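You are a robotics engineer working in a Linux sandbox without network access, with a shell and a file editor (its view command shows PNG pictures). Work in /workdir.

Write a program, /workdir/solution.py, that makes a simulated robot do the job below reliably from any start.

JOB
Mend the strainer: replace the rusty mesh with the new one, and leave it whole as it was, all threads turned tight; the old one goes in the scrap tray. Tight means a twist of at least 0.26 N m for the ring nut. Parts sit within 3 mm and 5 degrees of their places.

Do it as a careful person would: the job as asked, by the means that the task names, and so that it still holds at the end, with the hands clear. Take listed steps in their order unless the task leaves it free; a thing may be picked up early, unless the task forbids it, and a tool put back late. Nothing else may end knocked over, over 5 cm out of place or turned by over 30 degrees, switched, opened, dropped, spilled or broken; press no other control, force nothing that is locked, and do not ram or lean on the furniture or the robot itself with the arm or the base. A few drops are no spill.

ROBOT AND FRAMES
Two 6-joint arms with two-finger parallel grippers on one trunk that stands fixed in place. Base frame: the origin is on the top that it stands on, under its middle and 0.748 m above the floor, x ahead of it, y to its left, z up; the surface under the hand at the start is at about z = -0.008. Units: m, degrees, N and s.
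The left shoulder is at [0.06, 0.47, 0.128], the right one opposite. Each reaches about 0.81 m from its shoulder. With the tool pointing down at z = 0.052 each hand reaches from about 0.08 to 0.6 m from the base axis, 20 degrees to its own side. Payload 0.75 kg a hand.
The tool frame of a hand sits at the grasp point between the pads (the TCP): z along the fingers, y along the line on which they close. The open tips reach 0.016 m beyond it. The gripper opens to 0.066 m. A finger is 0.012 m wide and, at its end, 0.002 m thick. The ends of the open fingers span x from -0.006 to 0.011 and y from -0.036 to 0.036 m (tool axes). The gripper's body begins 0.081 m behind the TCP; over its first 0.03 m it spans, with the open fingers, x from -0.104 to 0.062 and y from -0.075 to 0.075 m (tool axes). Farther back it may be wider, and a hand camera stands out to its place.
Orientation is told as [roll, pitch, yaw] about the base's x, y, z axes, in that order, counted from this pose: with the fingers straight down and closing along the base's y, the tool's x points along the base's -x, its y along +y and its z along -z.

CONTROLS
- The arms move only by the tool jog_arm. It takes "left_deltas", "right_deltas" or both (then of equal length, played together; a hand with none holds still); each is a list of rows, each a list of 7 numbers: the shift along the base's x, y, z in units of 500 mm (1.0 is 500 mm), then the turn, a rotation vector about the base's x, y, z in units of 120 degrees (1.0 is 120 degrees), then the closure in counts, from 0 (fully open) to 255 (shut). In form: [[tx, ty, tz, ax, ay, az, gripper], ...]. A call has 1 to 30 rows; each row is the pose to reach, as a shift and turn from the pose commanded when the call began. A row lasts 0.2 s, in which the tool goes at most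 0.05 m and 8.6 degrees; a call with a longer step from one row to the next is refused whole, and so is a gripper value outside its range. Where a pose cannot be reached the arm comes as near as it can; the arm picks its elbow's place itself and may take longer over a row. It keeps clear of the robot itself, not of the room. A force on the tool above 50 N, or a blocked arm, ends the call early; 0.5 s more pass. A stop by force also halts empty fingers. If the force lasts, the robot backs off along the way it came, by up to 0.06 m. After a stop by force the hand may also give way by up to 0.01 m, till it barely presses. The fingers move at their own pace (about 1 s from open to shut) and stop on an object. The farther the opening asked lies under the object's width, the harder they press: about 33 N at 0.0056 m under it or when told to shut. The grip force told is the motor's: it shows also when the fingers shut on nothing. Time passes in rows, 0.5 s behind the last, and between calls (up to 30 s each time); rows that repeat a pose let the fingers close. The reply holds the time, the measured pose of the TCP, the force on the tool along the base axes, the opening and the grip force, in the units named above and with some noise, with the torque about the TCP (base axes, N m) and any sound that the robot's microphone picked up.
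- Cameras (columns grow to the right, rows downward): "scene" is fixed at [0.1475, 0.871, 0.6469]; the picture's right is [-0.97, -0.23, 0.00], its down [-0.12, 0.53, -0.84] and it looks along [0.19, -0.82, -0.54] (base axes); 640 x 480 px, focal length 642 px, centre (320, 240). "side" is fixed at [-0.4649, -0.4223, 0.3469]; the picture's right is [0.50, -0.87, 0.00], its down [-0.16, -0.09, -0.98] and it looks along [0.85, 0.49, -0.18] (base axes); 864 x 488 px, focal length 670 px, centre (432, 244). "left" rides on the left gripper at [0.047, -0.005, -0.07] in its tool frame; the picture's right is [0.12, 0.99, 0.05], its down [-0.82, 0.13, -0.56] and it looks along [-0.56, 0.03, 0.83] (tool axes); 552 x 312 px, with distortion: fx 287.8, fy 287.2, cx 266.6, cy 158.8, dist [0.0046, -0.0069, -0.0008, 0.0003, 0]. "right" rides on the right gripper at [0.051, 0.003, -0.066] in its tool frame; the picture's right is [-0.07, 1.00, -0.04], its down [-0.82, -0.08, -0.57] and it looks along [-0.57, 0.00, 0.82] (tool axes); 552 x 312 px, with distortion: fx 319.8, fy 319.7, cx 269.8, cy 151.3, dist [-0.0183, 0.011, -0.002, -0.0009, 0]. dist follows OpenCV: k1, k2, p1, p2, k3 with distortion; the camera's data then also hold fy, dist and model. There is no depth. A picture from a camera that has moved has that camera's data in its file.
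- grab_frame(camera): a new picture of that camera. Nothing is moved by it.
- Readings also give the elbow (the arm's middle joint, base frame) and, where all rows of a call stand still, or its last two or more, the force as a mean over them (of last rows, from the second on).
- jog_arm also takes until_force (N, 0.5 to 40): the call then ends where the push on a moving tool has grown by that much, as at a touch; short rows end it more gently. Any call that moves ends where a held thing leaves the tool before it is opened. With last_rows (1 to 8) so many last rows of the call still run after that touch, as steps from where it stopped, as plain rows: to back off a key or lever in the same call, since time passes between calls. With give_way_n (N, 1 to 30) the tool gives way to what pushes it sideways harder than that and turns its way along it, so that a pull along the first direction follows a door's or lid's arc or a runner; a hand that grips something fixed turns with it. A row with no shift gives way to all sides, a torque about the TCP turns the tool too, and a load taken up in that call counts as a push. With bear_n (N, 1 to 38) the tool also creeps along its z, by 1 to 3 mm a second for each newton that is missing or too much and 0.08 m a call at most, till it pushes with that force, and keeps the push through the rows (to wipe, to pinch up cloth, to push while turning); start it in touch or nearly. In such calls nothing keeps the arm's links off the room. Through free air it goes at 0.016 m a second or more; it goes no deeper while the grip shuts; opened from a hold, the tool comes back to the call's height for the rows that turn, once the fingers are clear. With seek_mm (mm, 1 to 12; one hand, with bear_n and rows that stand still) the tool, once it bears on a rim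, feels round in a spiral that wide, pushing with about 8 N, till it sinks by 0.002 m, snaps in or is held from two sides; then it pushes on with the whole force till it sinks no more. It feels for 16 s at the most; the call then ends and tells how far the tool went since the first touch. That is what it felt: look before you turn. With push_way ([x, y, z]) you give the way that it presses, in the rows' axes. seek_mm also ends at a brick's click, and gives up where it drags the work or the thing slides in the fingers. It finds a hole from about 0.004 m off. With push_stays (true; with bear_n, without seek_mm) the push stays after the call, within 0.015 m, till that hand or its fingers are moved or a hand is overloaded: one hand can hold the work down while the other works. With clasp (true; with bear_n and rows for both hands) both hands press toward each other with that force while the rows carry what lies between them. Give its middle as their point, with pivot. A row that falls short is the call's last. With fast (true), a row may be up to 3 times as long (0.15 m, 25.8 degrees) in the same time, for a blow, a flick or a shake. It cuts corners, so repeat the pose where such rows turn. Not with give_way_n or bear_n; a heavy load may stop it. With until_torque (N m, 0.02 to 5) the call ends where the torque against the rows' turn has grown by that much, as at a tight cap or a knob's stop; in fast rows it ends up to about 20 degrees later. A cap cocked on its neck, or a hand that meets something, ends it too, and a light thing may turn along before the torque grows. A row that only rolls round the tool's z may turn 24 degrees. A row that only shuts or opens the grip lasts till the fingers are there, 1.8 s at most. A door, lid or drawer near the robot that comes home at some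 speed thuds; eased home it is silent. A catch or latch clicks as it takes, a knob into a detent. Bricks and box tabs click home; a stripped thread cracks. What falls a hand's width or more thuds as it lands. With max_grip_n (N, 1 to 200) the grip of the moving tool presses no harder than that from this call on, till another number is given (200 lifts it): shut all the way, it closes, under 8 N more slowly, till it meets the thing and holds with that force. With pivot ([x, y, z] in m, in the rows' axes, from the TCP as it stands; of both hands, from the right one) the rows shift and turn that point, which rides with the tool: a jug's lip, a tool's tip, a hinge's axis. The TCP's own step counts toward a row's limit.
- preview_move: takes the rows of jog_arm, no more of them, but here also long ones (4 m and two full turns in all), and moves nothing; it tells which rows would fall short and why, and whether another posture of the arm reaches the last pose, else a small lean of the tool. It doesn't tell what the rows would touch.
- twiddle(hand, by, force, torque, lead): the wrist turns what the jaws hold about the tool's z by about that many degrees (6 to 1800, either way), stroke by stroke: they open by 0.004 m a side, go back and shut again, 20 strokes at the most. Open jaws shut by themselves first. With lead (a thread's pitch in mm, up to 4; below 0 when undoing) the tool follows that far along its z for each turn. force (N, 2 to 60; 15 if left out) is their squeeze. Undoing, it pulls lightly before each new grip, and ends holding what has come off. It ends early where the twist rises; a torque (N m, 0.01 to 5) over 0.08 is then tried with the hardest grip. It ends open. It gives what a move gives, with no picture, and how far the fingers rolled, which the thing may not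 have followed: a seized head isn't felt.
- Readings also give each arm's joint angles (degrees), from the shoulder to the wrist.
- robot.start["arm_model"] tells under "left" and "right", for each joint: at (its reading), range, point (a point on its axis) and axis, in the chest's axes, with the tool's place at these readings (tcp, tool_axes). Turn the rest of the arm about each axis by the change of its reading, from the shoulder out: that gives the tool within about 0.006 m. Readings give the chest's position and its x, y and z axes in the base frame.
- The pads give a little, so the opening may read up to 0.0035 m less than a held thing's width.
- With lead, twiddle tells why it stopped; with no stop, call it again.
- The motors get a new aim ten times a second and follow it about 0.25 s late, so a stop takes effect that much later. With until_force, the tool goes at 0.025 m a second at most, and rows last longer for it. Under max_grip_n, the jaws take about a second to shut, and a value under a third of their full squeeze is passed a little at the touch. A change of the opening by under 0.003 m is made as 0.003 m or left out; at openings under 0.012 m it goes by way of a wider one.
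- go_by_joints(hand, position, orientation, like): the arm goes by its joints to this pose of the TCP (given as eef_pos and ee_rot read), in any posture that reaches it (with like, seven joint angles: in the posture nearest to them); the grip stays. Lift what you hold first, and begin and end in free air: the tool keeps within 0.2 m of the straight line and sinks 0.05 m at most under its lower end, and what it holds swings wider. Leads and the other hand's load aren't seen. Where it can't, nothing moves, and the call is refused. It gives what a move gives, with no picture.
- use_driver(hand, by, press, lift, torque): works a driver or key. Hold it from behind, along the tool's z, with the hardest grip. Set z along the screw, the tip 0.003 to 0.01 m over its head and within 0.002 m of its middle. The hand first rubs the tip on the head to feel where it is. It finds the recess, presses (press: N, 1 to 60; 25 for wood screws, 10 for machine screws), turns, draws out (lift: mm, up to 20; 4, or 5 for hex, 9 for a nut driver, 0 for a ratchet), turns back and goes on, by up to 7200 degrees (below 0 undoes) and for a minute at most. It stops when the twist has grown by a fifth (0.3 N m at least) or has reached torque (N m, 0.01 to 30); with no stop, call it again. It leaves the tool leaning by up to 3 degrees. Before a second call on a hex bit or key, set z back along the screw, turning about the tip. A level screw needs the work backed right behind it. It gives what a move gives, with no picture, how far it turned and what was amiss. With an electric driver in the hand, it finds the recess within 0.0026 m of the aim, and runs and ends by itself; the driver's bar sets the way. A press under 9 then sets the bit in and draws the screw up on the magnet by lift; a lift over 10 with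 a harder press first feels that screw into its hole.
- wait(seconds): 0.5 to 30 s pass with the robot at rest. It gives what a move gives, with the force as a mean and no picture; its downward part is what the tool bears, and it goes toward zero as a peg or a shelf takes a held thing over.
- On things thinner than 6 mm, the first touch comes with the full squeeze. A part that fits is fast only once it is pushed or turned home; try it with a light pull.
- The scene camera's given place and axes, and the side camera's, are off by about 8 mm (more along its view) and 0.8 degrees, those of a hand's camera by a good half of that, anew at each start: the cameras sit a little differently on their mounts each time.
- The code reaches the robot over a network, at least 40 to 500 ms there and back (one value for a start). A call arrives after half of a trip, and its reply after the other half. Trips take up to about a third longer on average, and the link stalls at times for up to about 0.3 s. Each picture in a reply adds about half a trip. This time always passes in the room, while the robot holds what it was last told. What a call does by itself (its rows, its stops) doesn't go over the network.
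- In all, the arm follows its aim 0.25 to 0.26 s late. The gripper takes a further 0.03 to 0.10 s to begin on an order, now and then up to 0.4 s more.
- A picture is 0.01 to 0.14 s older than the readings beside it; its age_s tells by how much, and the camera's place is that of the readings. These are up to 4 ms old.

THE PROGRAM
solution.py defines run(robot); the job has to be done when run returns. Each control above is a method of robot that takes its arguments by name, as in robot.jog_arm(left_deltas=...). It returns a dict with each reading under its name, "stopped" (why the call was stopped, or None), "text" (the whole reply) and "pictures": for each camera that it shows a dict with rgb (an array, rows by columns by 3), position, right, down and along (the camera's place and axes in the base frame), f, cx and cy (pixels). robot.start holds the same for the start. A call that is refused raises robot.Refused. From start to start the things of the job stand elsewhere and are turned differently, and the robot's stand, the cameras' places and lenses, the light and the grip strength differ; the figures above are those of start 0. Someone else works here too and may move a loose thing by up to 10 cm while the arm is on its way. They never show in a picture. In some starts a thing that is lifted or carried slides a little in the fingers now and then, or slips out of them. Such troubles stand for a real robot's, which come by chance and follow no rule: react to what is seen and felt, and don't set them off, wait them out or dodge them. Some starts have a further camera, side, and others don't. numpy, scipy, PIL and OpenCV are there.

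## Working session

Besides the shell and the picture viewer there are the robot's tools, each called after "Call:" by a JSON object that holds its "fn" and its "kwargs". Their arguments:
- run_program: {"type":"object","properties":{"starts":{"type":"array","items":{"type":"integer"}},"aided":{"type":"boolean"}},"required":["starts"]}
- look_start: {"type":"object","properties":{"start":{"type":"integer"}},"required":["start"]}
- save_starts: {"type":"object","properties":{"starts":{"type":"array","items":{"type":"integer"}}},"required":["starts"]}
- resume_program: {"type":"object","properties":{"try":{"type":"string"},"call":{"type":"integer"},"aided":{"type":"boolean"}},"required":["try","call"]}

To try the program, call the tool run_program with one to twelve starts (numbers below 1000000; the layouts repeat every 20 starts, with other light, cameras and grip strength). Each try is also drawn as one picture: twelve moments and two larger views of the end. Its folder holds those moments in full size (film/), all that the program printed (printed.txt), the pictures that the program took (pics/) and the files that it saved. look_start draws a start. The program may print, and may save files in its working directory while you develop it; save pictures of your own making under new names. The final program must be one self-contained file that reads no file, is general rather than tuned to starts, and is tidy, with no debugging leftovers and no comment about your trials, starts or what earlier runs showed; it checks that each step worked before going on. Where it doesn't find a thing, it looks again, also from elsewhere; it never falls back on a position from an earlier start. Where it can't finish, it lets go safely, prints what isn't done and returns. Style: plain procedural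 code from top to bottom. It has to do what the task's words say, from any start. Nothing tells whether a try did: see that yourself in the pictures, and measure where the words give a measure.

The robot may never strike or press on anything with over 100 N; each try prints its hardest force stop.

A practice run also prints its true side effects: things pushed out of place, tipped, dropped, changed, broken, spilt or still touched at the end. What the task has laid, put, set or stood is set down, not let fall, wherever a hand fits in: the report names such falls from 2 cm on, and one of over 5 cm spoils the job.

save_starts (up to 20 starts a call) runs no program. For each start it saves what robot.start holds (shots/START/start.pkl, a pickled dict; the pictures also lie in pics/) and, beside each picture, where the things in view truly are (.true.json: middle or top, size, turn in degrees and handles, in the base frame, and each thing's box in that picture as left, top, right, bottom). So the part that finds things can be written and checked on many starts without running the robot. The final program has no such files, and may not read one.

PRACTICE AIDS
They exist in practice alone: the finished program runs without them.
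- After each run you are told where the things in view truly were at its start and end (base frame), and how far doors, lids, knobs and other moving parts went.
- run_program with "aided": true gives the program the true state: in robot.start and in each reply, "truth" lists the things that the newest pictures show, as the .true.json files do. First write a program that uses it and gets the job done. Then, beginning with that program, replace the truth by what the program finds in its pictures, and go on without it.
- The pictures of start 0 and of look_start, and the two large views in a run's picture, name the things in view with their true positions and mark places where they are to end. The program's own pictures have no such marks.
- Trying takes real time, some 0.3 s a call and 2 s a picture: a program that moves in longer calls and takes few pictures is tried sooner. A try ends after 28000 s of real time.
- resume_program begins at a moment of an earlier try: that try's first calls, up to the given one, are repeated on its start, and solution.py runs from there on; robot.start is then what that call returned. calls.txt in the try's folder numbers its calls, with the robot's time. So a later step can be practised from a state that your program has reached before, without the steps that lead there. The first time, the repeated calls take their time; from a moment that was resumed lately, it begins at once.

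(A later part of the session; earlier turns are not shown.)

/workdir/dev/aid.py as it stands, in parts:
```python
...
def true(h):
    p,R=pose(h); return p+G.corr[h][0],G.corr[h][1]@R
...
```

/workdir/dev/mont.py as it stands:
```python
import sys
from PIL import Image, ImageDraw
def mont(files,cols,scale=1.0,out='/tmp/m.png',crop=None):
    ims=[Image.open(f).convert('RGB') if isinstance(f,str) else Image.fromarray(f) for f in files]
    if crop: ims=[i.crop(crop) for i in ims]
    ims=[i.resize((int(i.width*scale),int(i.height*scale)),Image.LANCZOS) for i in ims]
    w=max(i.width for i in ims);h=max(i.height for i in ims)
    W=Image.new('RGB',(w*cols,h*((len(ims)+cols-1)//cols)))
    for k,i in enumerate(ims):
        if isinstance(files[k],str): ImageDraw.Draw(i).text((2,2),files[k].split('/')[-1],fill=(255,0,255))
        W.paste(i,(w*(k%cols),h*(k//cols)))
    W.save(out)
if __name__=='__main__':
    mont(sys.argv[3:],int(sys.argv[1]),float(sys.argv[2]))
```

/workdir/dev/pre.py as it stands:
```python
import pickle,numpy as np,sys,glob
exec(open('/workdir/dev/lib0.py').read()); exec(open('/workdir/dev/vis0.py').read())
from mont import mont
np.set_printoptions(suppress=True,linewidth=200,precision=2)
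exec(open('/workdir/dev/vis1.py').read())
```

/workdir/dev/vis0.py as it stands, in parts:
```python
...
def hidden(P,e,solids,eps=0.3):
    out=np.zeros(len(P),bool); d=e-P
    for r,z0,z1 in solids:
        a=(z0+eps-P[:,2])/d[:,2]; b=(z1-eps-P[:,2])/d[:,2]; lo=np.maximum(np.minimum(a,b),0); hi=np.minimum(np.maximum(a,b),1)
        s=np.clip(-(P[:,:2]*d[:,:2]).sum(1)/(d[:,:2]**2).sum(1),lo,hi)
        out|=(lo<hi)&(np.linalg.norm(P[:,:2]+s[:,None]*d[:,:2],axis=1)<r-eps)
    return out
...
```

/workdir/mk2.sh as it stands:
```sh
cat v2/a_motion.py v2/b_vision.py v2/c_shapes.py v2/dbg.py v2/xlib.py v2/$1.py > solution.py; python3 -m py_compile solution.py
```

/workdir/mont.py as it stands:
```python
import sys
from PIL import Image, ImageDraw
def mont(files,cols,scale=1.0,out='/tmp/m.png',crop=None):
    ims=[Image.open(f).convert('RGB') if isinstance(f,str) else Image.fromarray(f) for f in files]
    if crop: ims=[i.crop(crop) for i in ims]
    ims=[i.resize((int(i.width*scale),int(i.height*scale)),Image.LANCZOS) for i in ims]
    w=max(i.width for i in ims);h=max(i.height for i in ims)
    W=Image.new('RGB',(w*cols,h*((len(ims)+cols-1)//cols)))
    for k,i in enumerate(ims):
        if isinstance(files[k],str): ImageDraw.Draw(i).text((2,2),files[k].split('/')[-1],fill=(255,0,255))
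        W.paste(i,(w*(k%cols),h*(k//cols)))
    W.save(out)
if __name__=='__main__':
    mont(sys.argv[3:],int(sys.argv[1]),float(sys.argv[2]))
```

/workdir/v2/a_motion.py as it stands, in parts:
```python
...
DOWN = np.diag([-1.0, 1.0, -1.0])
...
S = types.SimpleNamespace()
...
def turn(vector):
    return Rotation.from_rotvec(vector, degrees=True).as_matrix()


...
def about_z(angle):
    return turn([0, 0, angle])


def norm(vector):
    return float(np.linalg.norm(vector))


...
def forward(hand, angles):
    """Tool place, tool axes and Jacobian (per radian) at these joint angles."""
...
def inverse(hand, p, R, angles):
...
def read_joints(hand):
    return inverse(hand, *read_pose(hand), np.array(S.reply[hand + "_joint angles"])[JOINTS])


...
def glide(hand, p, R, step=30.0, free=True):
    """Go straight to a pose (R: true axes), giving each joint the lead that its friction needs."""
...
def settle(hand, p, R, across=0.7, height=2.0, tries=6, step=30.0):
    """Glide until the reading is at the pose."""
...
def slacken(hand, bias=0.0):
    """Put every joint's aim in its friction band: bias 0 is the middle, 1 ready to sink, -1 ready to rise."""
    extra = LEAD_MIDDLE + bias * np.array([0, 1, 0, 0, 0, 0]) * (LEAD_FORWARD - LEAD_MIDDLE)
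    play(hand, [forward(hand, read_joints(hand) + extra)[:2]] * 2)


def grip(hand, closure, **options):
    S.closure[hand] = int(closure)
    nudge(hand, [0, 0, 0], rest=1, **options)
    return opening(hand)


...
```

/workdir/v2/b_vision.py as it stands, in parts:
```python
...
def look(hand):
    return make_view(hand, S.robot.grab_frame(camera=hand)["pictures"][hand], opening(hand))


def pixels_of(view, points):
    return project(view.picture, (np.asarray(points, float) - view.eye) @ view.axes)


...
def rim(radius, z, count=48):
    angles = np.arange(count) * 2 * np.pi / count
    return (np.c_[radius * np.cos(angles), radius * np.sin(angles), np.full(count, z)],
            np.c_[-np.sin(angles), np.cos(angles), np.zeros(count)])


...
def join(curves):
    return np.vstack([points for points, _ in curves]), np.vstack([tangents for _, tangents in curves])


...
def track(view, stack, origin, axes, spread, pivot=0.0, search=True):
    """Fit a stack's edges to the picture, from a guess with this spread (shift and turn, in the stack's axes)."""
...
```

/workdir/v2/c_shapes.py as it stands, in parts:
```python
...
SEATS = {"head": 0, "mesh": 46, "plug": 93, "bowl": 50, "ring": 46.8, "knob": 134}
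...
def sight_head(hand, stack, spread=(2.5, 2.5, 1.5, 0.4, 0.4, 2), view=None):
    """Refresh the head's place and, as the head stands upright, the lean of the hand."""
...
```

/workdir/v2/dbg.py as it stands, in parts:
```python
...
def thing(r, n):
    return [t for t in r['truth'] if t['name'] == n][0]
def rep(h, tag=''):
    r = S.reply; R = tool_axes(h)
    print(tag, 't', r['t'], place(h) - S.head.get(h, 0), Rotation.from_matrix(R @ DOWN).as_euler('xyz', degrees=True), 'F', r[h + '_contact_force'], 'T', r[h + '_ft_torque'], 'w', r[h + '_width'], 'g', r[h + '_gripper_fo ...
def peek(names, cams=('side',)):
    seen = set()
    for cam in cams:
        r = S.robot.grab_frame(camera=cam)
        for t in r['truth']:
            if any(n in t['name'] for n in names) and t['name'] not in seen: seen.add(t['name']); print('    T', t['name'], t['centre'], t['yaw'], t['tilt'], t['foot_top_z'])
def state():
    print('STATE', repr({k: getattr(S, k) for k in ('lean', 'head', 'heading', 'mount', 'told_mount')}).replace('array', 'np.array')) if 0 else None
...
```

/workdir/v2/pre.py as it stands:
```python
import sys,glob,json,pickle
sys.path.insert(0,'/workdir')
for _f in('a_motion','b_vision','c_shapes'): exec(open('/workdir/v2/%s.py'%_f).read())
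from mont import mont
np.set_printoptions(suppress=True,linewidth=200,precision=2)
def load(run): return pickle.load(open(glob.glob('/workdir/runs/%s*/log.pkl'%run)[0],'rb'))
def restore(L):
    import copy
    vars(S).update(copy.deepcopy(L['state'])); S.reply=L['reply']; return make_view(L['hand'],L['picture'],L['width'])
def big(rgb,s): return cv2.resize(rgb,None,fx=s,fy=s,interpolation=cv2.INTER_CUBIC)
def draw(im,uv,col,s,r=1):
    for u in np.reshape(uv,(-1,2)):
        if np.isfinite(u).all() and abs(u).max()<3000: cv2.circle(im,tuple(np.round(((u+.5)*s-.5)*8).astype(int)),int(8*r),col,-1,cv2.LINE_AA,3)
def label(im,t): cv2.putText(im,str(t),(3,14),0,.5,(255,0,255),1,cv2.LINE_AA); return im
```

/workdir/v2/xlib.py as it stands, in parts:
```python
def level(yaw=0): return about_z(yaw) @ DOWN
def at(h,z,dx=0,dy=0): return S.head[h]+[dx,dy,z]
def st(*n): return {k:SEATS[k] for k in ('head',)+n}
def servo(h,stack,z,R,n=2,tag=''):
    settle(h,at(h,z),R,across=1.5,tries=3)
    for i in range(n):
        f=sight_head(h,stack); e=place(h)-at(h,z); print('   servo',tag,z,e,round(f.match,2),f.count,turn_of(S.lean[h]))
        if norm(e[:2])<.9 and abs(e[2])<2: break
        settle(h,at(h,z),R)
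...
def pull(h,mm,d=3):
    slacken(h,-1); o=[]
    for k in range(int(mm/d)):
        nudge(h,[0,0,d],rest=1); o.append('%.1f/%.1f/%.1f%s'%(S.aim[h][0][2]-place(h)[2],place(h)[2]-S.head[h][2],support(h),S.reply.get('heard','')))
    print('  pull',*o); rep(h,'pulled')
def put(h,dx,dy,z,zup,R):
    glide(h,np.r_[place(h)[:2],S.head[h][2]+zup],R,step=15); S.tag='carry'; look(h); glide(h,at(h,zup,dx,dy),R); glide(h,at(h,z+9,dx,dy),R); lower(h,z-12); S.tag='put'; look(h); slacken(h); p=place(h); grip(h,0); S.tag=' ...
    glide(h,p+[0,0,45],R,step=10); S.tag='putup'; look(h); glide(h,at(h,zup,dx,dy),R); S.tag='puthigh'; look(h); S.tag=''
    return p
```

View /tmp/m.png

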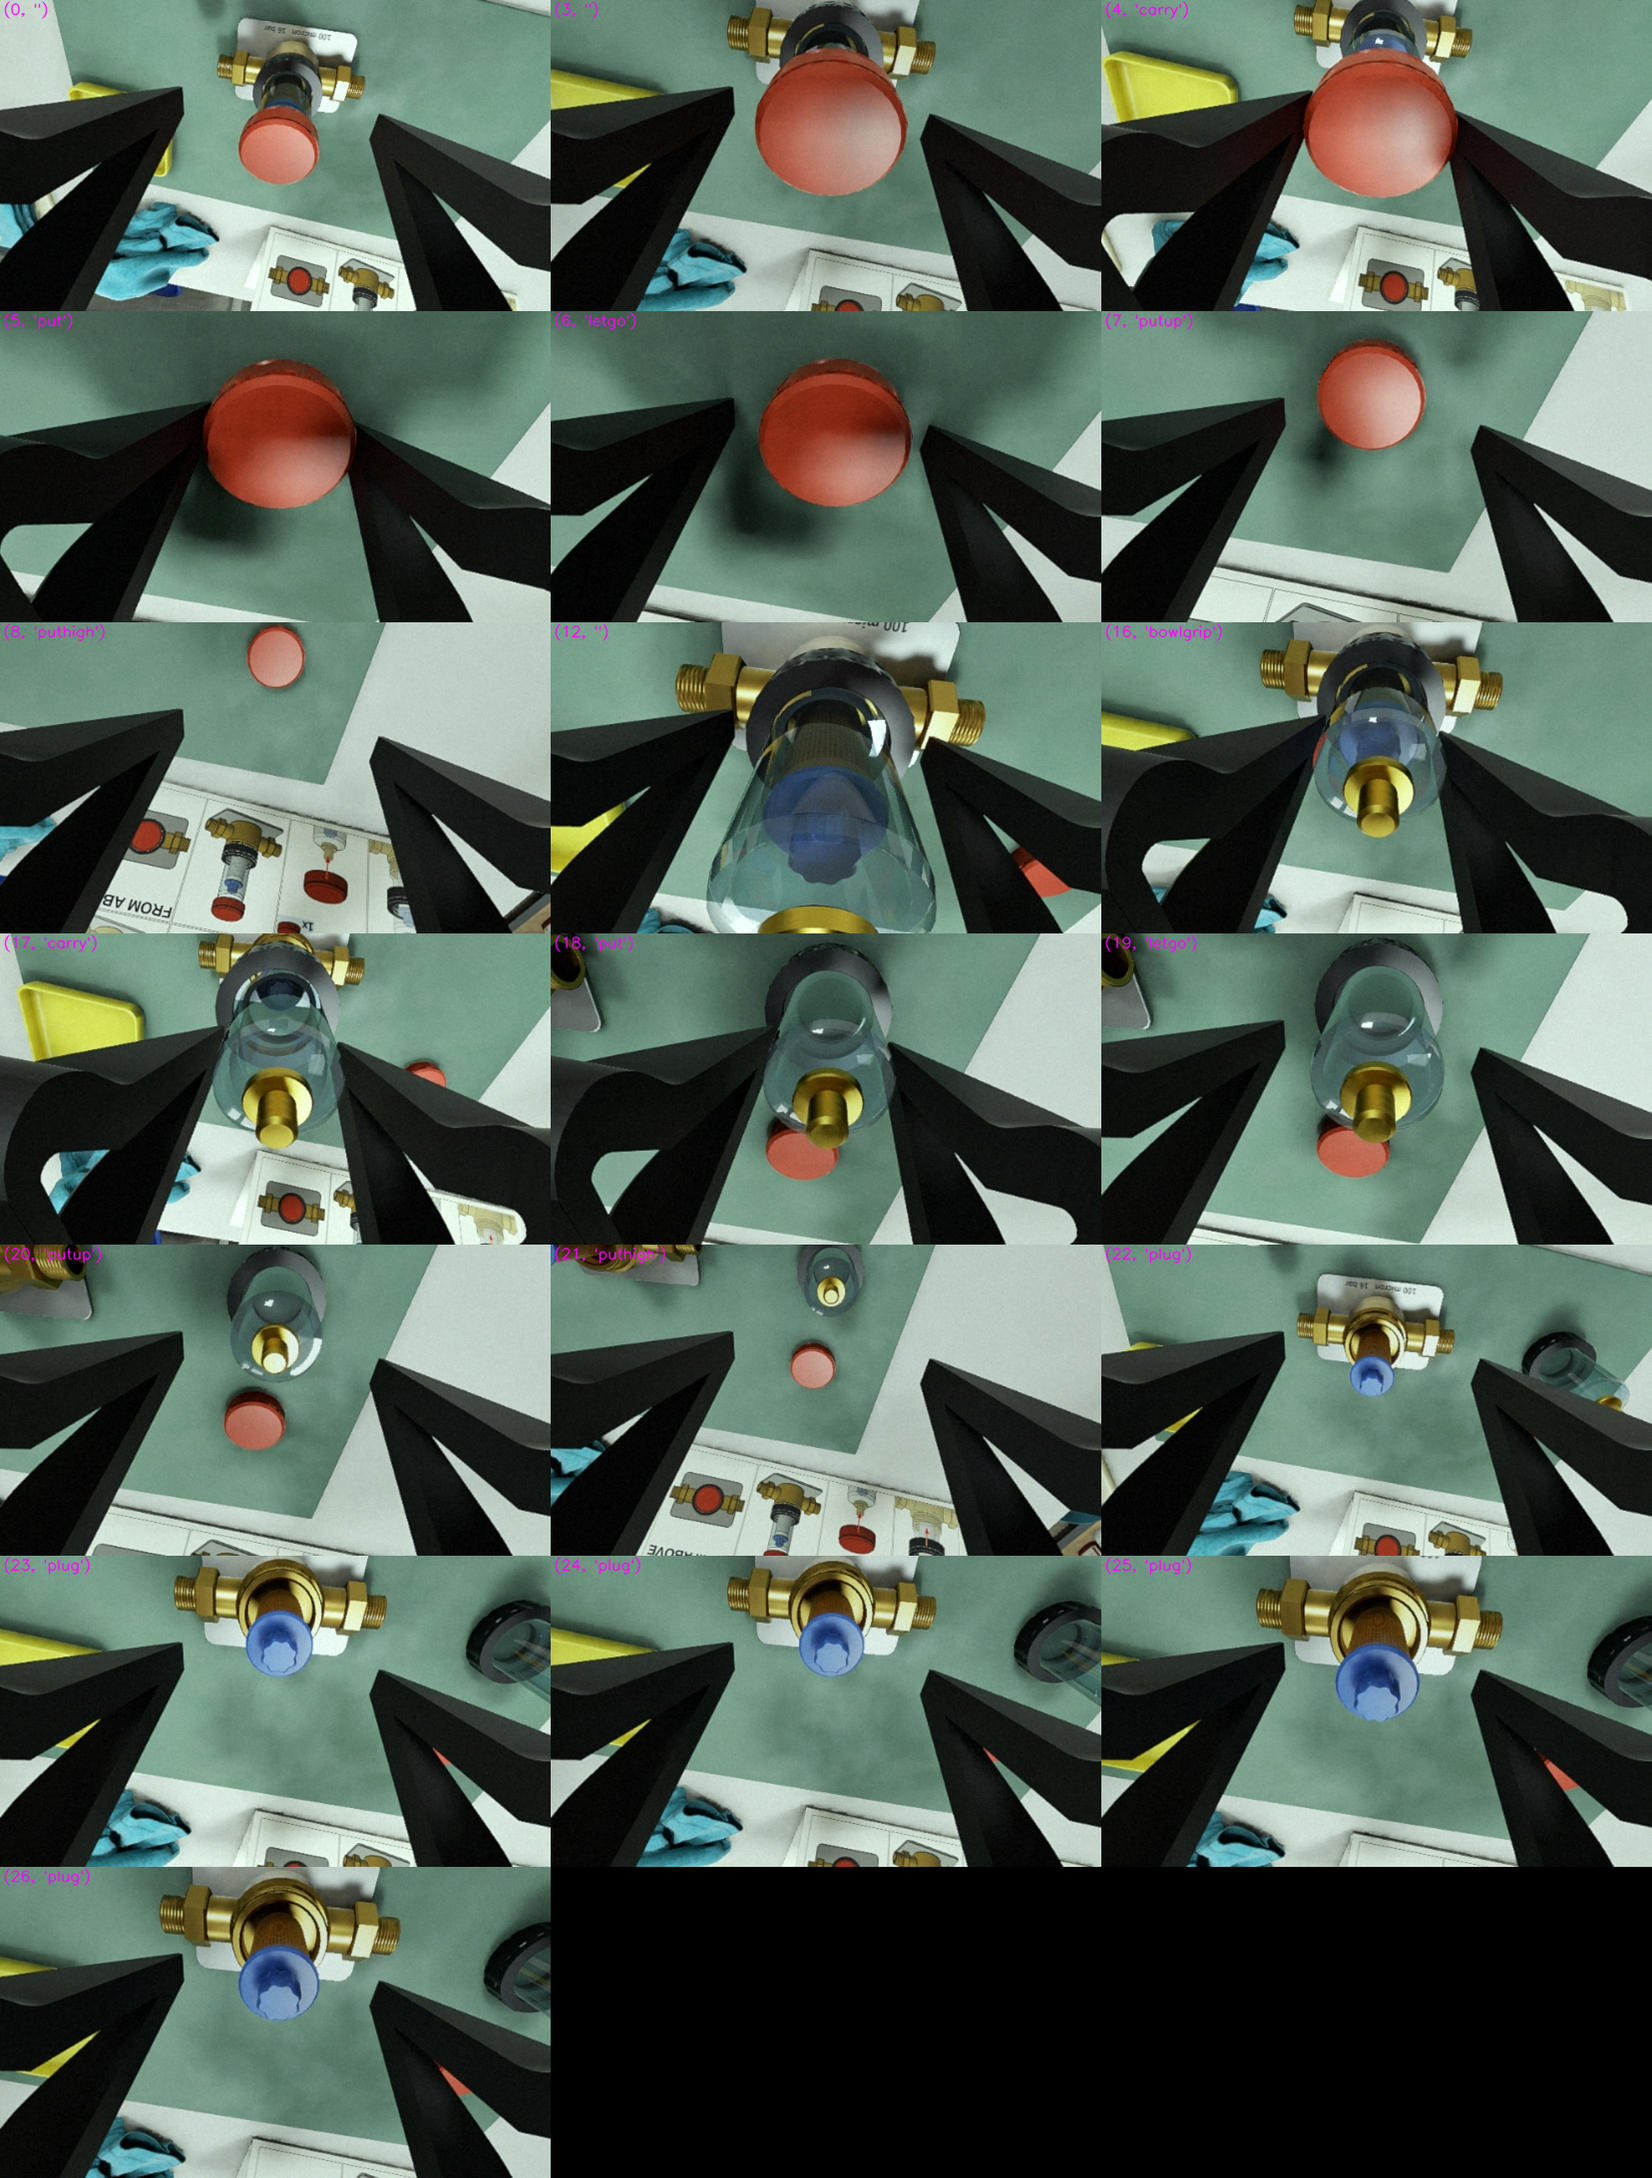

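```bash
cd /workdir; cat > res.py <<'E'
import sys,glob,pickle,base64,os,zlib
run,i=sys.argv[1],int(sys.argv[2])
d=glob.glob('/workdir/runs/%s*'%run)[0]; L=pickle.load(open(d+'/log.pkl','rb'))
calls=sorted(int(os.path.basename(f).split('_')[0]) for f in glob.glob(d+'/pics/*_left.png')+glob.glob(d+'/pics/*_right.png') if not os.path.basename(f).startswith('000'))
calls=calls[-len(L):]
l=L[i]; st=dict(l['state']); st['reply']=l['reply']
open('/workdir/v2/state.py','w').write("import base64,zlib\ndef resume(robot):\n    vars(S).update(pickle.loads(zlib.decompress(base64.b64decode(%r)))); S.robot=robot\n"%base64.b64encode(zlib.compress(pickle.dumps(st))).decode())
print(os.path.basename(d),'call',calls[i],l['tag'],len(calls),len(L))
E
sed -i 's#v2/xlib.py#v2/state.py v2/xlib.py#' mk2.sh; python3 res.py 012 26; tail -5 runs/012*/calls.txt
cat > v2/x2.py <<'E'
def main(robot):
    resume(robot); h='left'; V=level()
    slacken(h); grip(h,255); rep(h,'plug'); S.tag='pluggrip'; look(h)
    pull(h,15); peek(['head','plug','rusty'])
    print('PLUG',put(h,60,105,27,150,V)); peek(['plug'],('scene',))
    S.tag='mesh'; glide(h,at(h,150),V); servo(h,st('mesh'),130,V); servo(h,st('mesh'),100,V)
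    slacken(h); grip(h,255); rep(h,'mesh'); S.tag='meshgrip'; look(h); pull(h,21); peek(['head','rusty'])
    glide(h,at(h,140),V,step=10); S.tag='meshup'; look(h); 
    print('MESH',put(h,110,20,54,140,V)); peek(['rusty'],('scene',))
    S.tag='neck'; glide(h,at(h,130,-30),V); sight_head(h,st()); servo(h,st(),110,V,1); servo(h,st(),80,V,1)
    glide(h,at(h,80,-30),V); sight_head(h,st()); glide(h,at(h,130,-30),V)
    d=(np.array(thing(robot.grab_frame(camera='side'),'new mesh')['centre'])-[.251,.031,0])*1000
    S.tag='new'; glide(h,at(h,130,d[0]-30,d[1]),V); look(h); settle(h,at(h,90,d[0],d[1]),V); v=look(h)
    f=track(v,{'mesh':0},at(h,0,d[0],d[1]),np.eye(3),(4,4,2,1,1,.01),pivot=40); print(f.origin-S.head[h],f.axes[:,2]*57,f.match,d)
E
sh mk2.sh x2
```

```text
012_start0 call 171 plug 27 27
140 185.9 s jog_arm
141 187.1 s jog_arm
142 187.4 s grab_frame
143 188.7 s jog_arm
144 188.9 s grab_frame
```

```bash
cd /workdir; python3 - <<'E'
s=open('res.py').read()
a=s.index('calls=sorted'); b=s.index('l=L[i]')
s=s[:a]+'''pics=sorted((os.path.basename(f) for f in glob.glob(d+'/pics/*.png') if not os.path.basename(f).startswith('000')),key=lambda f:int(f.split('_')[0]))
g=[int(l.split()[0]) for l in open(d+'/calls.txt') if 'grab_frame' in l]; n=min(len(g),len(pics))
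calls=[c for c,p in zip(g[-n:],pics[-n:]) if 'left' in p or 'right' in p][-len(L):]
'''+s[b:]
open('res.py','w').write(s)
E
python3 res.py 012 26; sh mk2.sh x2
```

```text
012_start0 call 144 plug 27 27
```

Call:
{"fn": "resume_program", "kwargs": {"try": "012_start0", "call": 144, "aided": true}}

```text
start 0: the program ran to its end; ended at 291 s after 94 calls; force stops 1, the hardest at 63 N; side effects: none; picture: runs/013_start0/film.png
truly, at the start (base frame, m): new mesh middle [0.179, -0.057, 0.028], turned 170.0 degrees; swirl plug middle [0.251, 0.028, 0.104], turned -91.0 degrees; strainer bowl middle [0.251, 0.028, 0.098], turned -91.0 degrees; ring nut middle [0.251, 0.028, 0.057], turned -91.0 degrees; drain knob middle [0.251, 0.028, 0.142], turned -91.0 degrees; rusty mesh middle [0.251, 0.028, 0.074], turned -91.0 degrees; scrap top [0.351, -0.157, 0.004], turned 83.0 degrees; strainer head middle [0.251, 0.028, 0.03], turned -91.0 degrees; strainer board middle [0.312, 0.033, -0.004], turned -95.0 degrees; scrap tray middle [0.351, -0.157, 0.011], turned 83.0 degrees; teal t-shirt middle [0.581, -0.168, 0.024], its own corners (two of the hem, then the upper outer ends) [[0.66, -0.171, -0.006], [0.587, -0.172, -0.006], [0.541, -0.065, -0.007], [0.628, -0.249, -0.007]], the middle of its top edge [0.499, -0.137, -0.003], 20% lying open; strainer leaflet middle [0.627, 0.222, 0.125], turned -100.0 degrees
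truly, at the end (base frame, m): new mesh middle [0.179, -0.057, 0.028], turned 170.0 degrees; swirl plug middle [0.315, 0.138, 0.059], turned -90.0 degrees; strainer bowl middle [0.264, 0.206, 0.048], turned -89.0 degrees; ring nut middle [0.264, 0.206, 0.01], turned 176.0 degrees; drain knob middle [0.358, 0.199, 0.008], turned -91.0 degrees; rusty mesh middle [0.315, 0.137, 0.028], turned -90.0 degrees; scrap top [0.351, -0.157, 0.004], turned 83.0 degrees; strainer head middle [0.251, 0.031, 0.03], turned -89.0 degrees; strainer board middle [0.312, 0.033, -0.004], turned -95.0 degrees; scrap tray middle [0.351, -0.157, 0.011], turned 83.0 degrees; folded teal t-shirt middle [0.517, -0.446, 0.028], turned 85.0 degrees; teal t-shirt middle [0.581, -0.168, 0.024], its own corners (two of the hem, then the upper outer ends) [[0.66, -0.171, -0.006], [0.587, -0.172, -0.006], [0.541, -0.065, -0.007], [0.628, -0.249, -0.007]], the middle of its top edge [0.499, -0.137, -0.003], 20% lying open; folded teal t-shirt middle [0.516, -0.441, 0.006], turned 84.0 degrees; linen tray middle [0.517, -0.443, -0.002], turned 85.0 degrees
plug t 192.0 [  1.4   0.4 120.8] [-0.3 -0.3 -0.1] F [-1.5, 0.3, -0.6] T [-0.22, -0.02, 0.02] w 0.0136 g 33.3  
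  pull 19.2/120.8/-0.9 21.4/121.6/-3.3 20.9/125.1/-2.9 22.6/126.4/-2.0 22.0/130.0/-1.6
pulled t 199.5 [  1.4   2.  130. ] [ 0.4 -0.  -0.3] F [0.4, -2.2, -1.6] T [0.03, 0.12, -0.01] w 0.0136 g 32.3  
    T swirl plug [0.251, 0.033, 0.114] -89.0 2 [0.102, 0.125]
    T rusty mesh [0.251, 0.032, 0.083] -89.0 1 [0.055, 0.111]
    T strainer head [0.251, 0.031, 0.03] -89.0 0 [0.0, 0.06]
  lower 1.0/75.7/5.8 -1.2/75.4/8.6
low t 209.0 [ 64.1 104.6  75.4] [-2.3 -2.  -0.2] F [-2.3, 1.7, 8.6] T [0.06, 0.09, -0.03] w 0.0136 g 32.7  
PLUG [321.  146.9  75.3]
    T swirl plug [0.315, 0.138, 0.059] -90.0 4 [0.047, 0.072]
   servo  130 [-0.7 -0.5  1.4] 0.5 265 [ 1.8 -4.3  0. ]
   servo  100 [ 1.3 -0.3 -2.2] 0.47 257 [ 1.6 -4.2  0. ]
   servo  100 [-1.2 -0.6  1. ] 0.47 255 [ 1.7 -4.1  0. ]
mesh t 236.2 [ 0.7 -0.7 99.2] [-0.2 -0.2  0. ] F [-0.2, -2.1, 0.8] T [0.06, 0.09, 0.02] w 0.0 g 25.8  
  pull 19.1/99.3/-0.9 21.6/99.8/-2.0 23.6/100.8/-2.8 23.6/103.8/-1.2 24.7/105.7/-3.0 25.6/107.8/-2.0 25.5/110.9/-2.7
pulled t 246.1 [  0.3   0.1 110.9] [0.6 0.2 0. ] F [0.2, 0.5, -2.7] T [-0.08, -0.04, 0.0] w 0.0 g 25.9  
    T rusty mesh [0.315, 0.137, 0.028] -90.0 0 [0.0, 0.055]
    T strainer head [0.251, 0.031, 0.03] -89.0 0 [0.0, 0.06]
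  lower 5.0/57.2/0.6 4.9/54.8/0.5 4.0/53.2/2.3 3.5/51.2/1.7 2.8/49.4/1.6 2.1/47.6/1.5 2.3/44.9/1.8 2.3/42.4/2.2 3.4/38.8/1.4
low t 265.4 [112.9  19.2  38.8] [0.3 0.3 0.2] F [1.0, -0.1, 1.4] T [0.06, 0.07, 0.0] w 0.0 g 25.6  
MESH [370.2  62.   39.2]
    T rusty mesh [0.315, 0.137, 0.028] -90.0 0 [0.0, 0.055]
   servo  110 [0.6 2.7 0.1] 0.68 179 [ 1.5 -4.2  0. ]
   servo  80 [-0.5  0.3  0.7] 0.61 137 [ 1.5 -4.2  0. ]
[-70.4 -89.1   0.1] [ 0.1  0.3 57. ] 0.8269230769230769 [-72. -88.  28.]
```

```bash
cd /workdir; head -c 2500 runs/013*/printed.txt; cat > /tmp/a.py <<'E'
exec(open('/workdir/v2/pre.py').read())
L=load('013')
print([(i,l['tag']) for i,l in enumerate(L)])
mont([label(l['picture']['rgb'].copy(),(i,l['tag'])) for i,l in enumerate(L) if l['tag'] in('pluggrip','putup','meshgrip','meshup','neck','new','put')][:21],3)
E
rm -f /tmp/m.png; python3 /tmp/a.py
```

```text
plug t 192.0 [  1.4   0.4 120.8] [-0.3 -0.3 -0.1] F [-1.5, 0.3, -0.6] T [-0.22, -0.02, 0.02] w 0.0136 g 33.3  
  pull 19.2/120.8/-0.9 21.4/121.6/-3.3 20.9/125.1/-2.9 22.6/126.4/-2.0 22.0/130.0/-1.6
pulled t 199.5 [  1.4   2.  130. ] [ 0.4 -0.  -0.3] F [0.4, -2.2, -1.6] T [0.03, 0.12, -0.01] w 0.0136 g 32.3  
    T swirl plug [0.251, 0.033, 0.114] -89.0 2 [0.102, 0.125]
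    T rusty mesh [0.251, 0.032, 0.083] -89.0 1 [0.055, 0.111]
    T strainer head [0.251, 0.031, 0.03] -89.0 0 [0.0, 0.06]
  lower 1.0/75.7/5.8 -1.2/75.4/8.6
low t 209.0 [ 64.1 104.6  75.4] [-2.3 -2.  -0.2] F [-2.3, 1.7, 8.6] T [0.06, 0.09, -0.03] w 0.0136 g 32.7  
PLUG [321.  146.9  75.3]
    T swirl plug [0.315, 0.138, 0.059] -90.0 4 [0.047, 0.072]
   servo  130 [-0.7 -0.5  1.4] 0.5 265 [ 1.8 -4.3  0. ]
   servo  100 [ 1.3 -0.3 -2.2] 0.47 257 [ 1.6 -4.2  0. ]
   servo  100 [-1.2 -0.6  1. ] 0.47 255 [ 1.7 -4.1  0. ]
mesh t 236.2 [ 0.7 -0.7 99.2] [-0.2 -0.2  0. ] F [-0.2, -2.1, 0.8] T [0.06, 0.09, 0.02] w 0.0 g 25.8  
  pull 19.1/99.3/-0.9 21.6/99.8/-2.0 23.6/100.8/-2.8 23.6/103.8/-1.2 24.7/105.7/-3.0 25.6/107.8/-2.0 25.5/110.9/-2.7
pulled t 246.1 [  0.3   0.1 110.9] [0.6 0.2 0. ] F [0.2, 0.5, -2.7] T [-0.08, -0.04, 0.0] w 0.0 g 25.9  
    T rusty mesh [0.315, 0.137, 0.028] -90.0 0 [0.0, 0.055]
    T strainer head [0.251, 0.031, 0.03] -89.0 0 [0.0, 0.06]
  lower 5.0/57.2/0.6 4.9/54.8/0.5 4.0/53.2/2.3 3.5/51.2/1.7 2.8/49.4/1.6 2.1/47.6/1.5 2.3/44.9/1.8 2.3/42.4/2.2 3.4/38.8/1.4
low t 265.4 [112.9  19.2  38.8] [0.3 0.3 0.2] F [1.0, -0.1, 1.4] T [0.06, 0.07, 0.0] w 0.0 g 25.6  
MESH [370.2  62.   39.2]
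    T rusty mesh [0.315, 0.137, 0.028] -90.0 0 [0.0, 0.055]
   servo  110 [0.6 2.7 0.1] 0.68 179 [ 1.5 -4.2  0. ]
   servo  80 [-0.5  0.3  0.7] 0.61 137 [ 1.5 -4.2  0. ]
[-70.4 -89.1   0.1] [ 0.1  0.3 57. ] 0.8269230769230769 [-72. -88.  28.]
[(0, 'pluggrip'), (1, 'carry'), (2, 'put'), (3, 'letgo'), (4, 'putup'), (5, 'puthigh'), (6, 'mesh'), (7, 'mesh'), (8, 'mesh'), (9, 'meshgrip'), (10, 'meshup'), (11, 'carry'), (12, 'put'), (13, 'letgo'), (14, 'putup'), (15, 'puthigh'), (16, 'neck'), (17, 'neck'), (18, 'neck'), (19, 'neck'), (20, 'new'), (21, 'new')]
```

View /tmp/m.png

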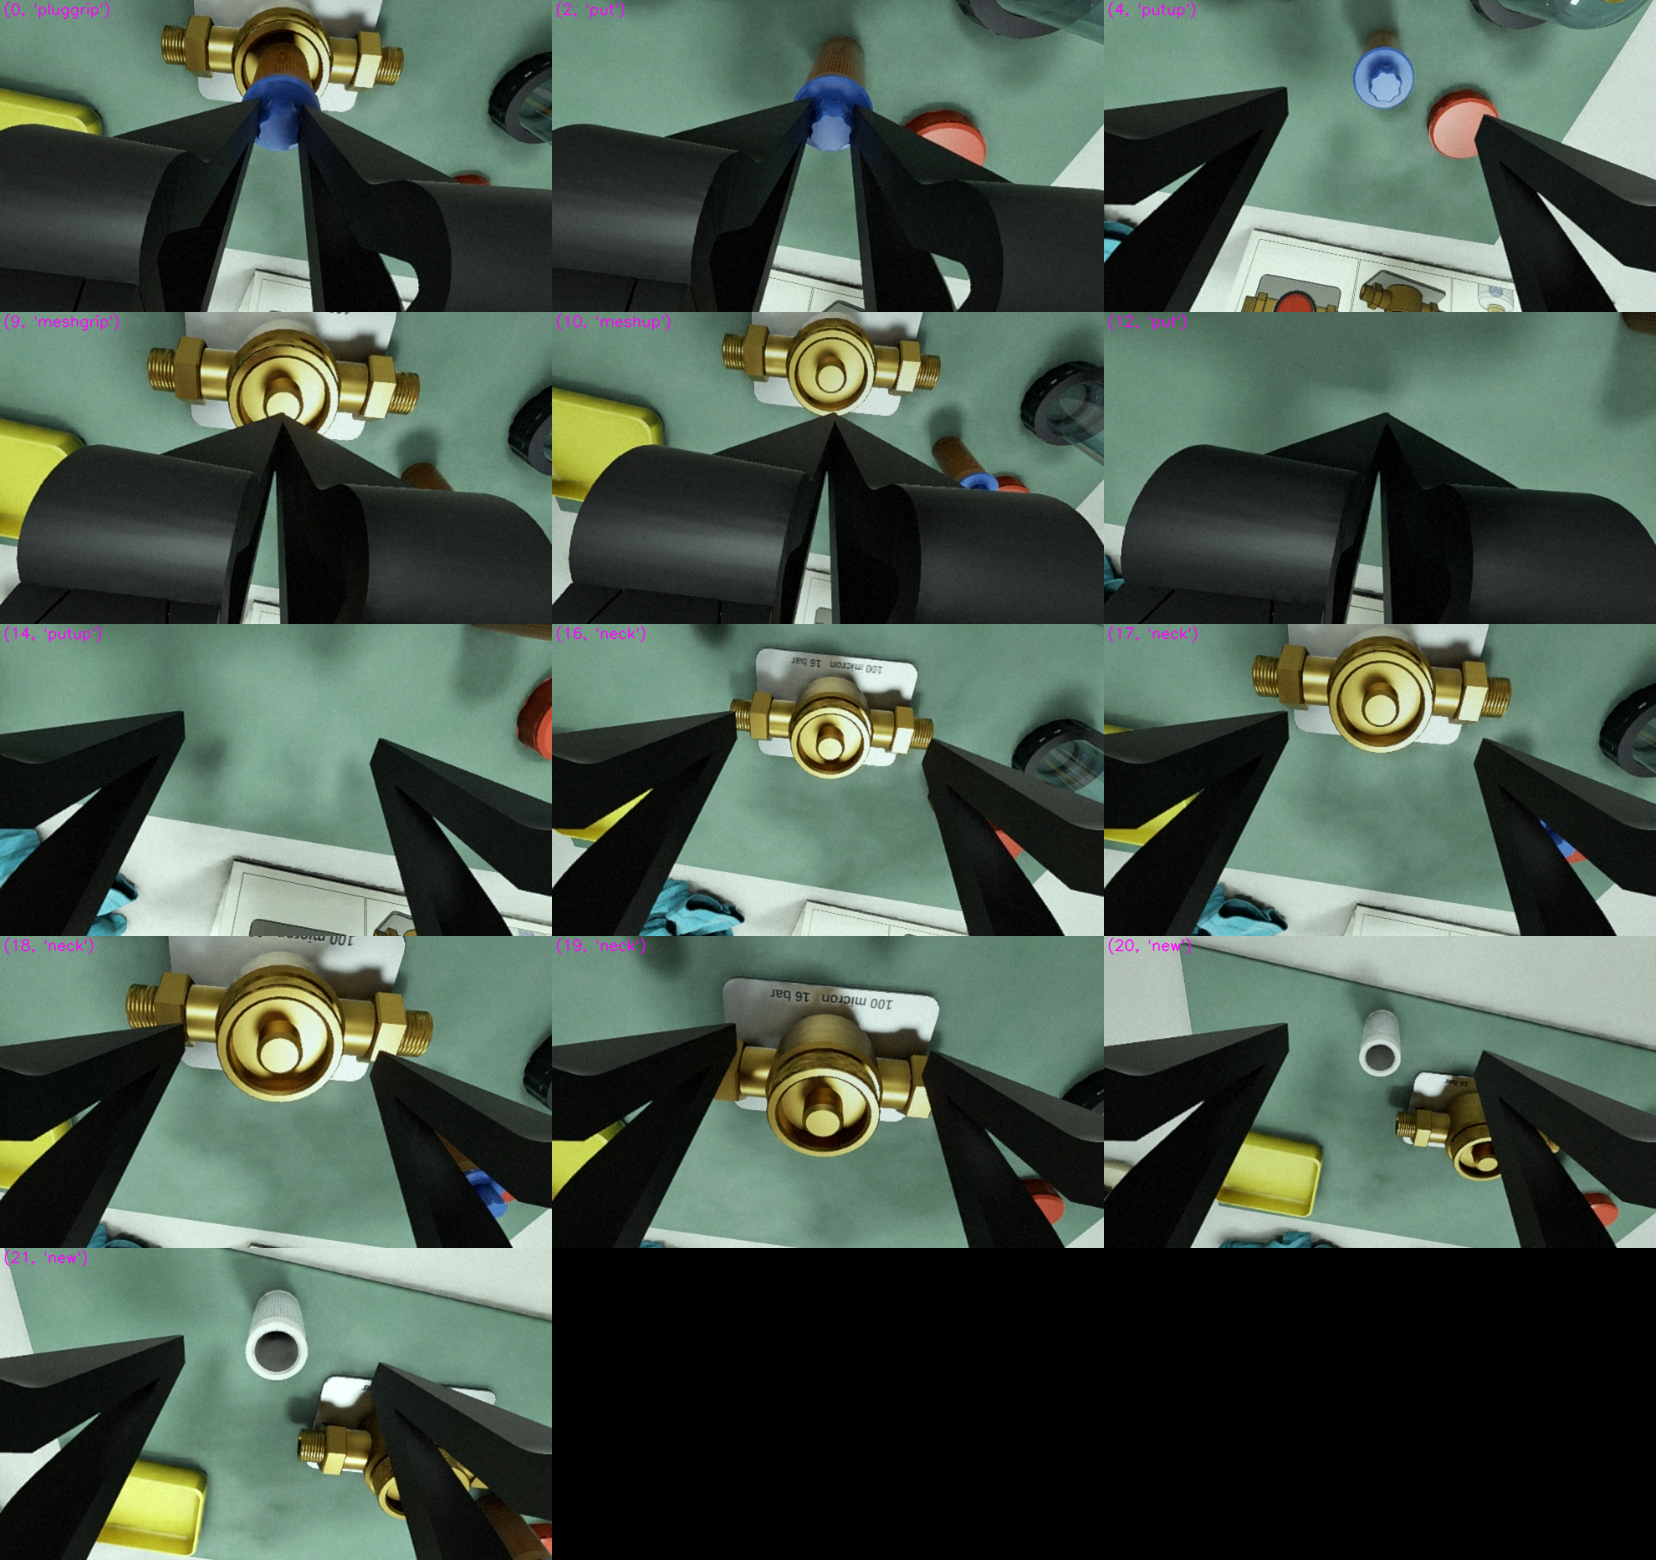

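```bash
cd /workdir; cat > /tmp/a.py <<'E'
exec(open('/workdir/v2/pre.py').read())
A,B=load('012'),load('013')
def rz(Ls,stack,rs,zs):
    M=np.zeros((len(zs),len(rs))); 
    for l in Ls:
        v=restore(l); h=l['hand']; f=track(v,stack,S.head[h],about_z(S.heading[h]),(3,3,3,1,1,2),pivot=60)
        gx=cv2.Sobel(v.image,cv2.CV_32F,1,0)/8; gy=cv2.Sobel(v.image,cv2.CV_32F,0,1)/8
        for i,z in enumerate(zs):
            P,T=rim(1,0,90); X=P[None]*rs[:,None,None]+[0,0,z]
            uv=pixels_of(v,X@f.axes.T+f.origin); d=pixels_of(v,(X+.05*T)@f.axes.T+f.origin)-uv; d/=np.linalg.norm(d,axis=2,keepdims=True)
            u=uv.astype(np.float32); g=[cv2.remap(a,u[...,0],u[...,1],cv2.INTER_LINEAR) for a in(gx,gy,v.hidden.astype(np.float32))]
            n=np.linalg.norm(g[0]*d[...,1:]-g[1]*d[...,:1],axis=2); t=np.linalg.norm(g[0]*d[...,:1]+g[1]*d[...,1:],axis=2)
            n=np.maximum(n-t,0); M[i]+=(n/(n+6)*(g[2]<.1)).mean(1)/len(Ls)
    from scipy.ndimage import maximum_filter
    k=np.argwhere((M==maximum_filter(M,7))); k=sorted(k,key=lambda a:-M[a[0],a[1]])[:12]
    print('  '.join('r%.1f z%.1f %.2f'%(rs[j],zs[i],M[i,j]) for i,j in k))
st=lambda *n:{k:SEATS[k] for k in('head',)+n}
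rs=np.arange(3,31,.15)
print('neck'); rz(B[16:20]+B[6:9],st(),rs,np.arange(40,75,.25))
print('plug'); rz(A[22:27],st(),rs,np.arange(90,120,.25))
print('ring'); rz(A[9:13],st('ring','bowl'),rs,np.arange(40,75,.25))
print('bowl'); rz(A[9:11]+A[14:16],st('bowl'),rs,np.arange(115,150,.25))
print('knob'); rz(A[0:4],st('ring','bowl','knob'),rs,np.arange(125,155,.25))
mont([big(B[18]['picture']['rgb'][:200,170:400],3),big(A[26]['picture']['rgb'][:200,170:400],3),big(B[21]['picture']['rgb'][:200,170:400],3),big(A[3]['picture']['rgb'][10:210,170:400],3)],2)
E
rm -f /tmp/m.png; python3 /tmp/a.py; cat runs/013*/pics/*scene.true.json 2>/dev/null | head -c 300; python3 -c "
import json
for t in json.load(open('/workdir/shots/0/pics/000_side.true.json'))['things']: print({k:v for k,v in t.items() if k!='box'}) if 'shirt' not in t['name'] else 0"
```

```text
neck
r20.1 z56.2 0.89  r6.7 z60.5 0.88  r22.9 z56.5 0.82  r18.4 z46.5 0.79  r22.2 z51.5 0.73  r8.4 z58.5 0.71  r26.8 z41.2 0.70  r20.2 z42.2 0.70  r24.0 z46.2 0.68  r19.9 z61.8 0.67  r25.6 z45.8 0.66  r25.0 z52.2 0.62
plug
r13.8 z105.0 0.70  r6.4 z116.8 0.54  r8.2 z100.0 0.46  r5.8 z94.0 0.41  r10.0 z90.0 0.41  r11.8 z93.5 0.38  r19.9 z91.0 0.28  r3.0 z93.5 0.27  r19.3 z93.0 0.27  r21.9 z90.0 0.26  r18.1 z90.0 0.25  r3.9 z96.5 0.25
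ring
r28.5 z66.0 0.52  r20.7 z66.2 0.46  r16.5 z50.5 0.41  r15.1 z59.0 0.40  r15.3 z60.8 0.39  r17.4 z54.8 0.37  r28.9 z51.2 0.36  r19.3 z60.0 0.36  r19.5 z65.5 0.36  r19.3 z58.5 0.36  r14.1 z55.8 0.36  r28.6 z47.8 0.36
bowl
r5.1 z144.2 0.70  r3.7 z145.8 0.70  r9.1 z133.8 0.64  r9.9 z131.8 0.61  r5.4 z135.0 0.58  r19.9 z123.5 0.51  r18.7 z126.5 0.49  r3.0 z130.8 0.48  r8.4 z127.5 0.44  r15.9 z122.8 0.38  r4.3 z120.2 0.37  r3.0 z138.2 0.37
knob
r21.6 z150.2 0.73  r24.1 z146.0 0.73  r24.7 z137.0 0.43  r24.1 z133.0 0.41  r30.0 z137.8 0.28  r26.2 z130.2 0.23  r20.5 z126.2 0.23  r18.9 z136.0 0.22  r27.0 z126.8 0.22  r25.5 z125.0 0.22  r26.2 z127.2 0.21  r29.2 z129.0 0.20
{'name': 'new mesh', 'centre': [0.179, -0.057, 0.028], 'size': [0.025, 0.025, 0.055], 'yaw': 170.0, 'tilt': 0, 'foot_top_z': [0.0, 0.055]}
{'name': 'swirl plug', 'centre': [0.251, 0.028, 0.104], 'size': [0.029, 0.029, 0.022], 'yaw': -91.0, 'tilt': 0, 'foot_top_z': [0.093, 0.115]}
{'name': 'strainer bowl', 'centre': [0.251, 0.028, 0.098], 'size': [0.047, 0.047, 0.095], 'yaw': -91.0, 'tilt': 0, 'foot_top_z': [0.05, 0.145]}
{'name': 'ring nut', 'centre': [0.251, 0.028, 0.057], 'size': [0.057, 0.057, 0.019], 'yaw': -91.0, 'tilt': 0, 'foot_top_z': [0.047, 0.066]}
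{'name': 'drain knob', 'centre': [0.251, 0.028, 0.142], 'size': [0.048, 0.048, 0.016], 'yaw': -91.0, 'tilt': 0, 'foot_top_z': [0.134, 0.15]}
{'name': 'rusty mesh', 'centre': [0.251, 0.028, 0.074], 'size': [0.025, 0.025, 0.055], 'yaw': -91.0, 'tilt': 0, 'foot_top_z': [0.046, 0.101]}
{'name': 'scrap', 'top': [0.351, -0.157, 0.004], 'size': [0.104, 0.094], 'yaw': 83.0}
{'name': 'strainer head', 'centre': [0.251, 0.028, 0.03], 'size': [0.132, 0.08, 0.06], 'yaw': -91.0, 'tilt': 0, 'foot_top_z': [0.0, 0.06]}
{'name': 'strainer board', 'centre': [0.312, 0.033, -0.004], 'size': [0.5, 0.3, 0.008], 'yaw': -95.0, 'tilt': 0, 'foot_top_z': [-0.008, 0.0]}
{'name': 'scrap tray', 'centre': [0.351, -0.157, 0.011], 'size': [0.11, 0.1, 0.022], 'yaw': 83.0, 'tilt': 0, 'foot_top_z': [0.0, 0.022]}
{'name': 'strainer leaflet', 'centre': [0.627, 0.222, 0.125], 'size': [0.42, 0.193, 0.265], 'yaw': -100.0, 'tilt': 0, 'foot_top_z': [-0.008, 0.258]}
```

View /tmp/m.png

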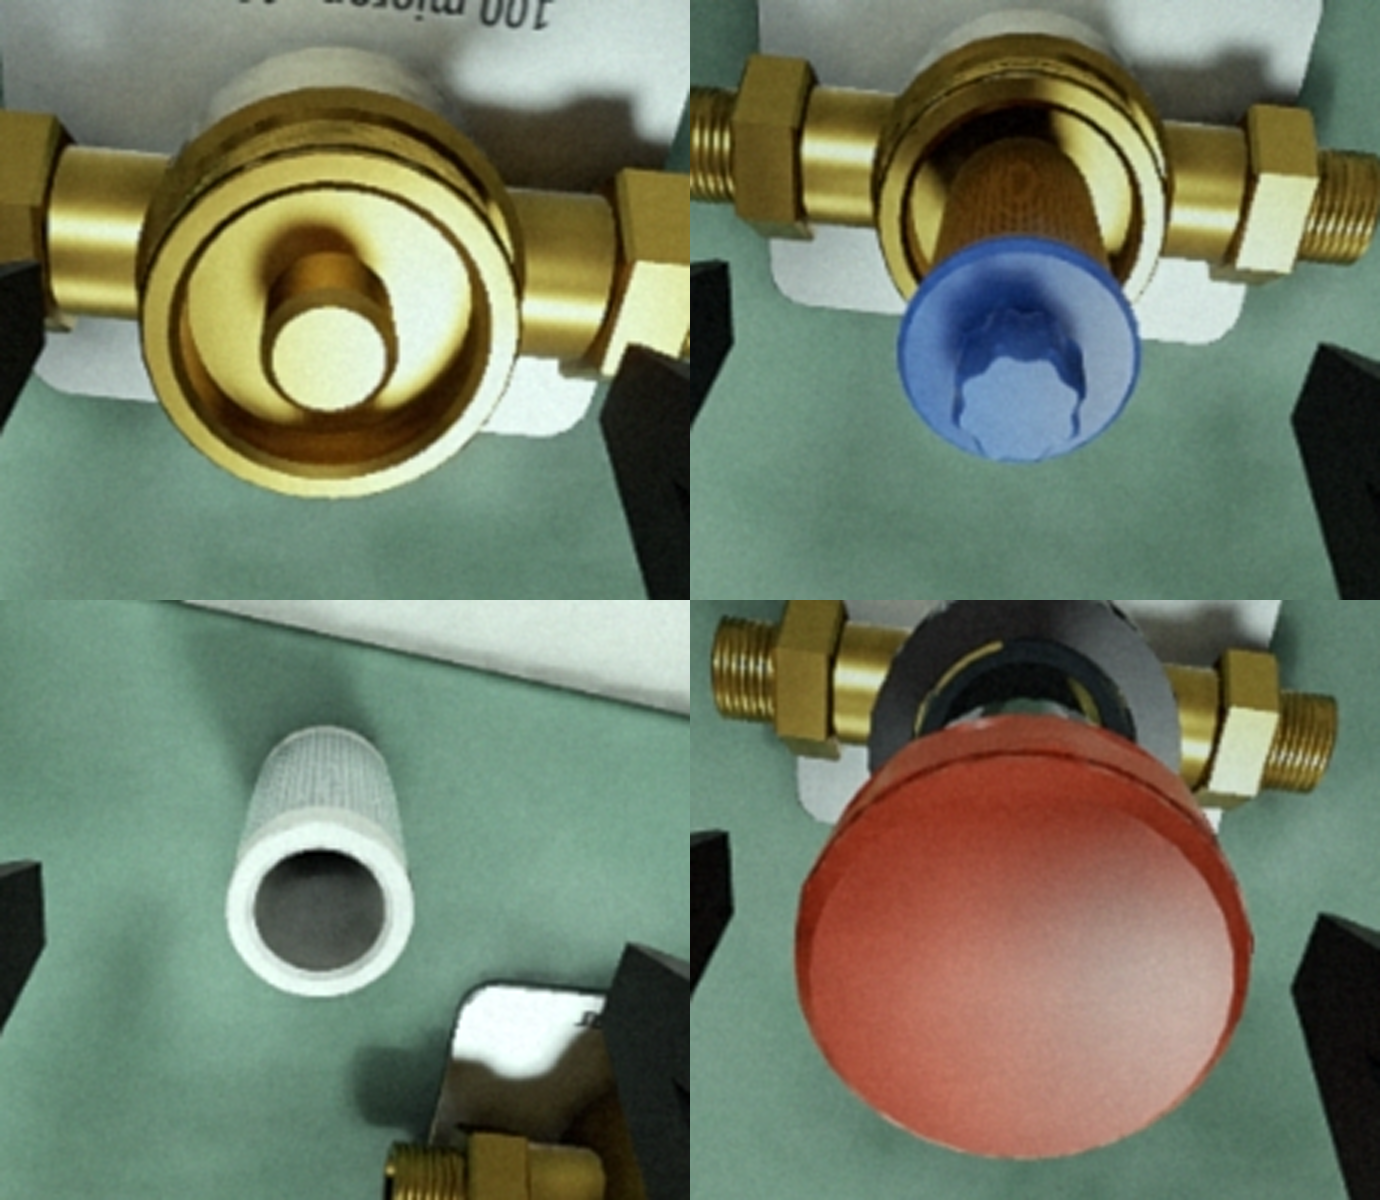

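```bash
cd /workdir; cat > /tmp/a.py <<'E'
exec(open('/workdir/v2/pre.py').read())
B=load('013'); restore(B[-1])
for spin in(0,90,-90):
  for h,s in(('left',1),('right',-1)):
    R=turn([0,spin,0])@turn([-90*s,0,0])@DOWN
    p=np.array([190,25*s,215.])
    q=inverse(h,p,R,[70,-30,120,0,-40,0]); print(spin,h,R[:,2],R[:,0],q,norm(forward(h,q)[0]-p))
print(read_joints('left'),read_joints('right'))
E
python3 /tmp/a.py; cat runs/013*/calls.txt | tail -3;  python3 res.py 013 21
```

```text
0 left [ 0. -1. -0.] [-1.  0.  0.] [ 62.06   1.05 133.85 -36.97 -51.28 115.16] 0.000144736893182139
0 right [ 0.  1. -0.] [-1.  0.  0.] [ 62.07   1.08 133.82 -36.95 -51.27 115.16] 0.0001540100535653385
90 left [-0. -1. -0.] [-0.  0.  1.] [  62.07    1.05  133.86  -36.87  -51.3  -154.9 ] 0.001319256812791616
90 right [-0.  1. -0.] [-0.  0.  1.] [  62.07    1.09  133.83  -36.87  -51.31 -154.9 ] 0.0013260739012975677
-90 left [ 0. -1. -0.] [-0.  0. -1.] [ 62.07   1.04 133.85 -36.94 -51.21  25.15] 1.6302766031410746e-07
-90 right [ 0.  1. -0.] [-0.  0. -1.] [ 62.09   1.07 133.83 -36.9  -51.21  25.13] 1.6177166000126074e-07
[75.6  41.32 53.62  1.7  89.01 75.18] [ 48.57 -14.   109.12   0.38  83.62  48.69]
236 289.2 s jog_arm
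237 290.5 s jog_arm
238 290.8 s grab_frame
013_start0 call 238 new 22 22
```

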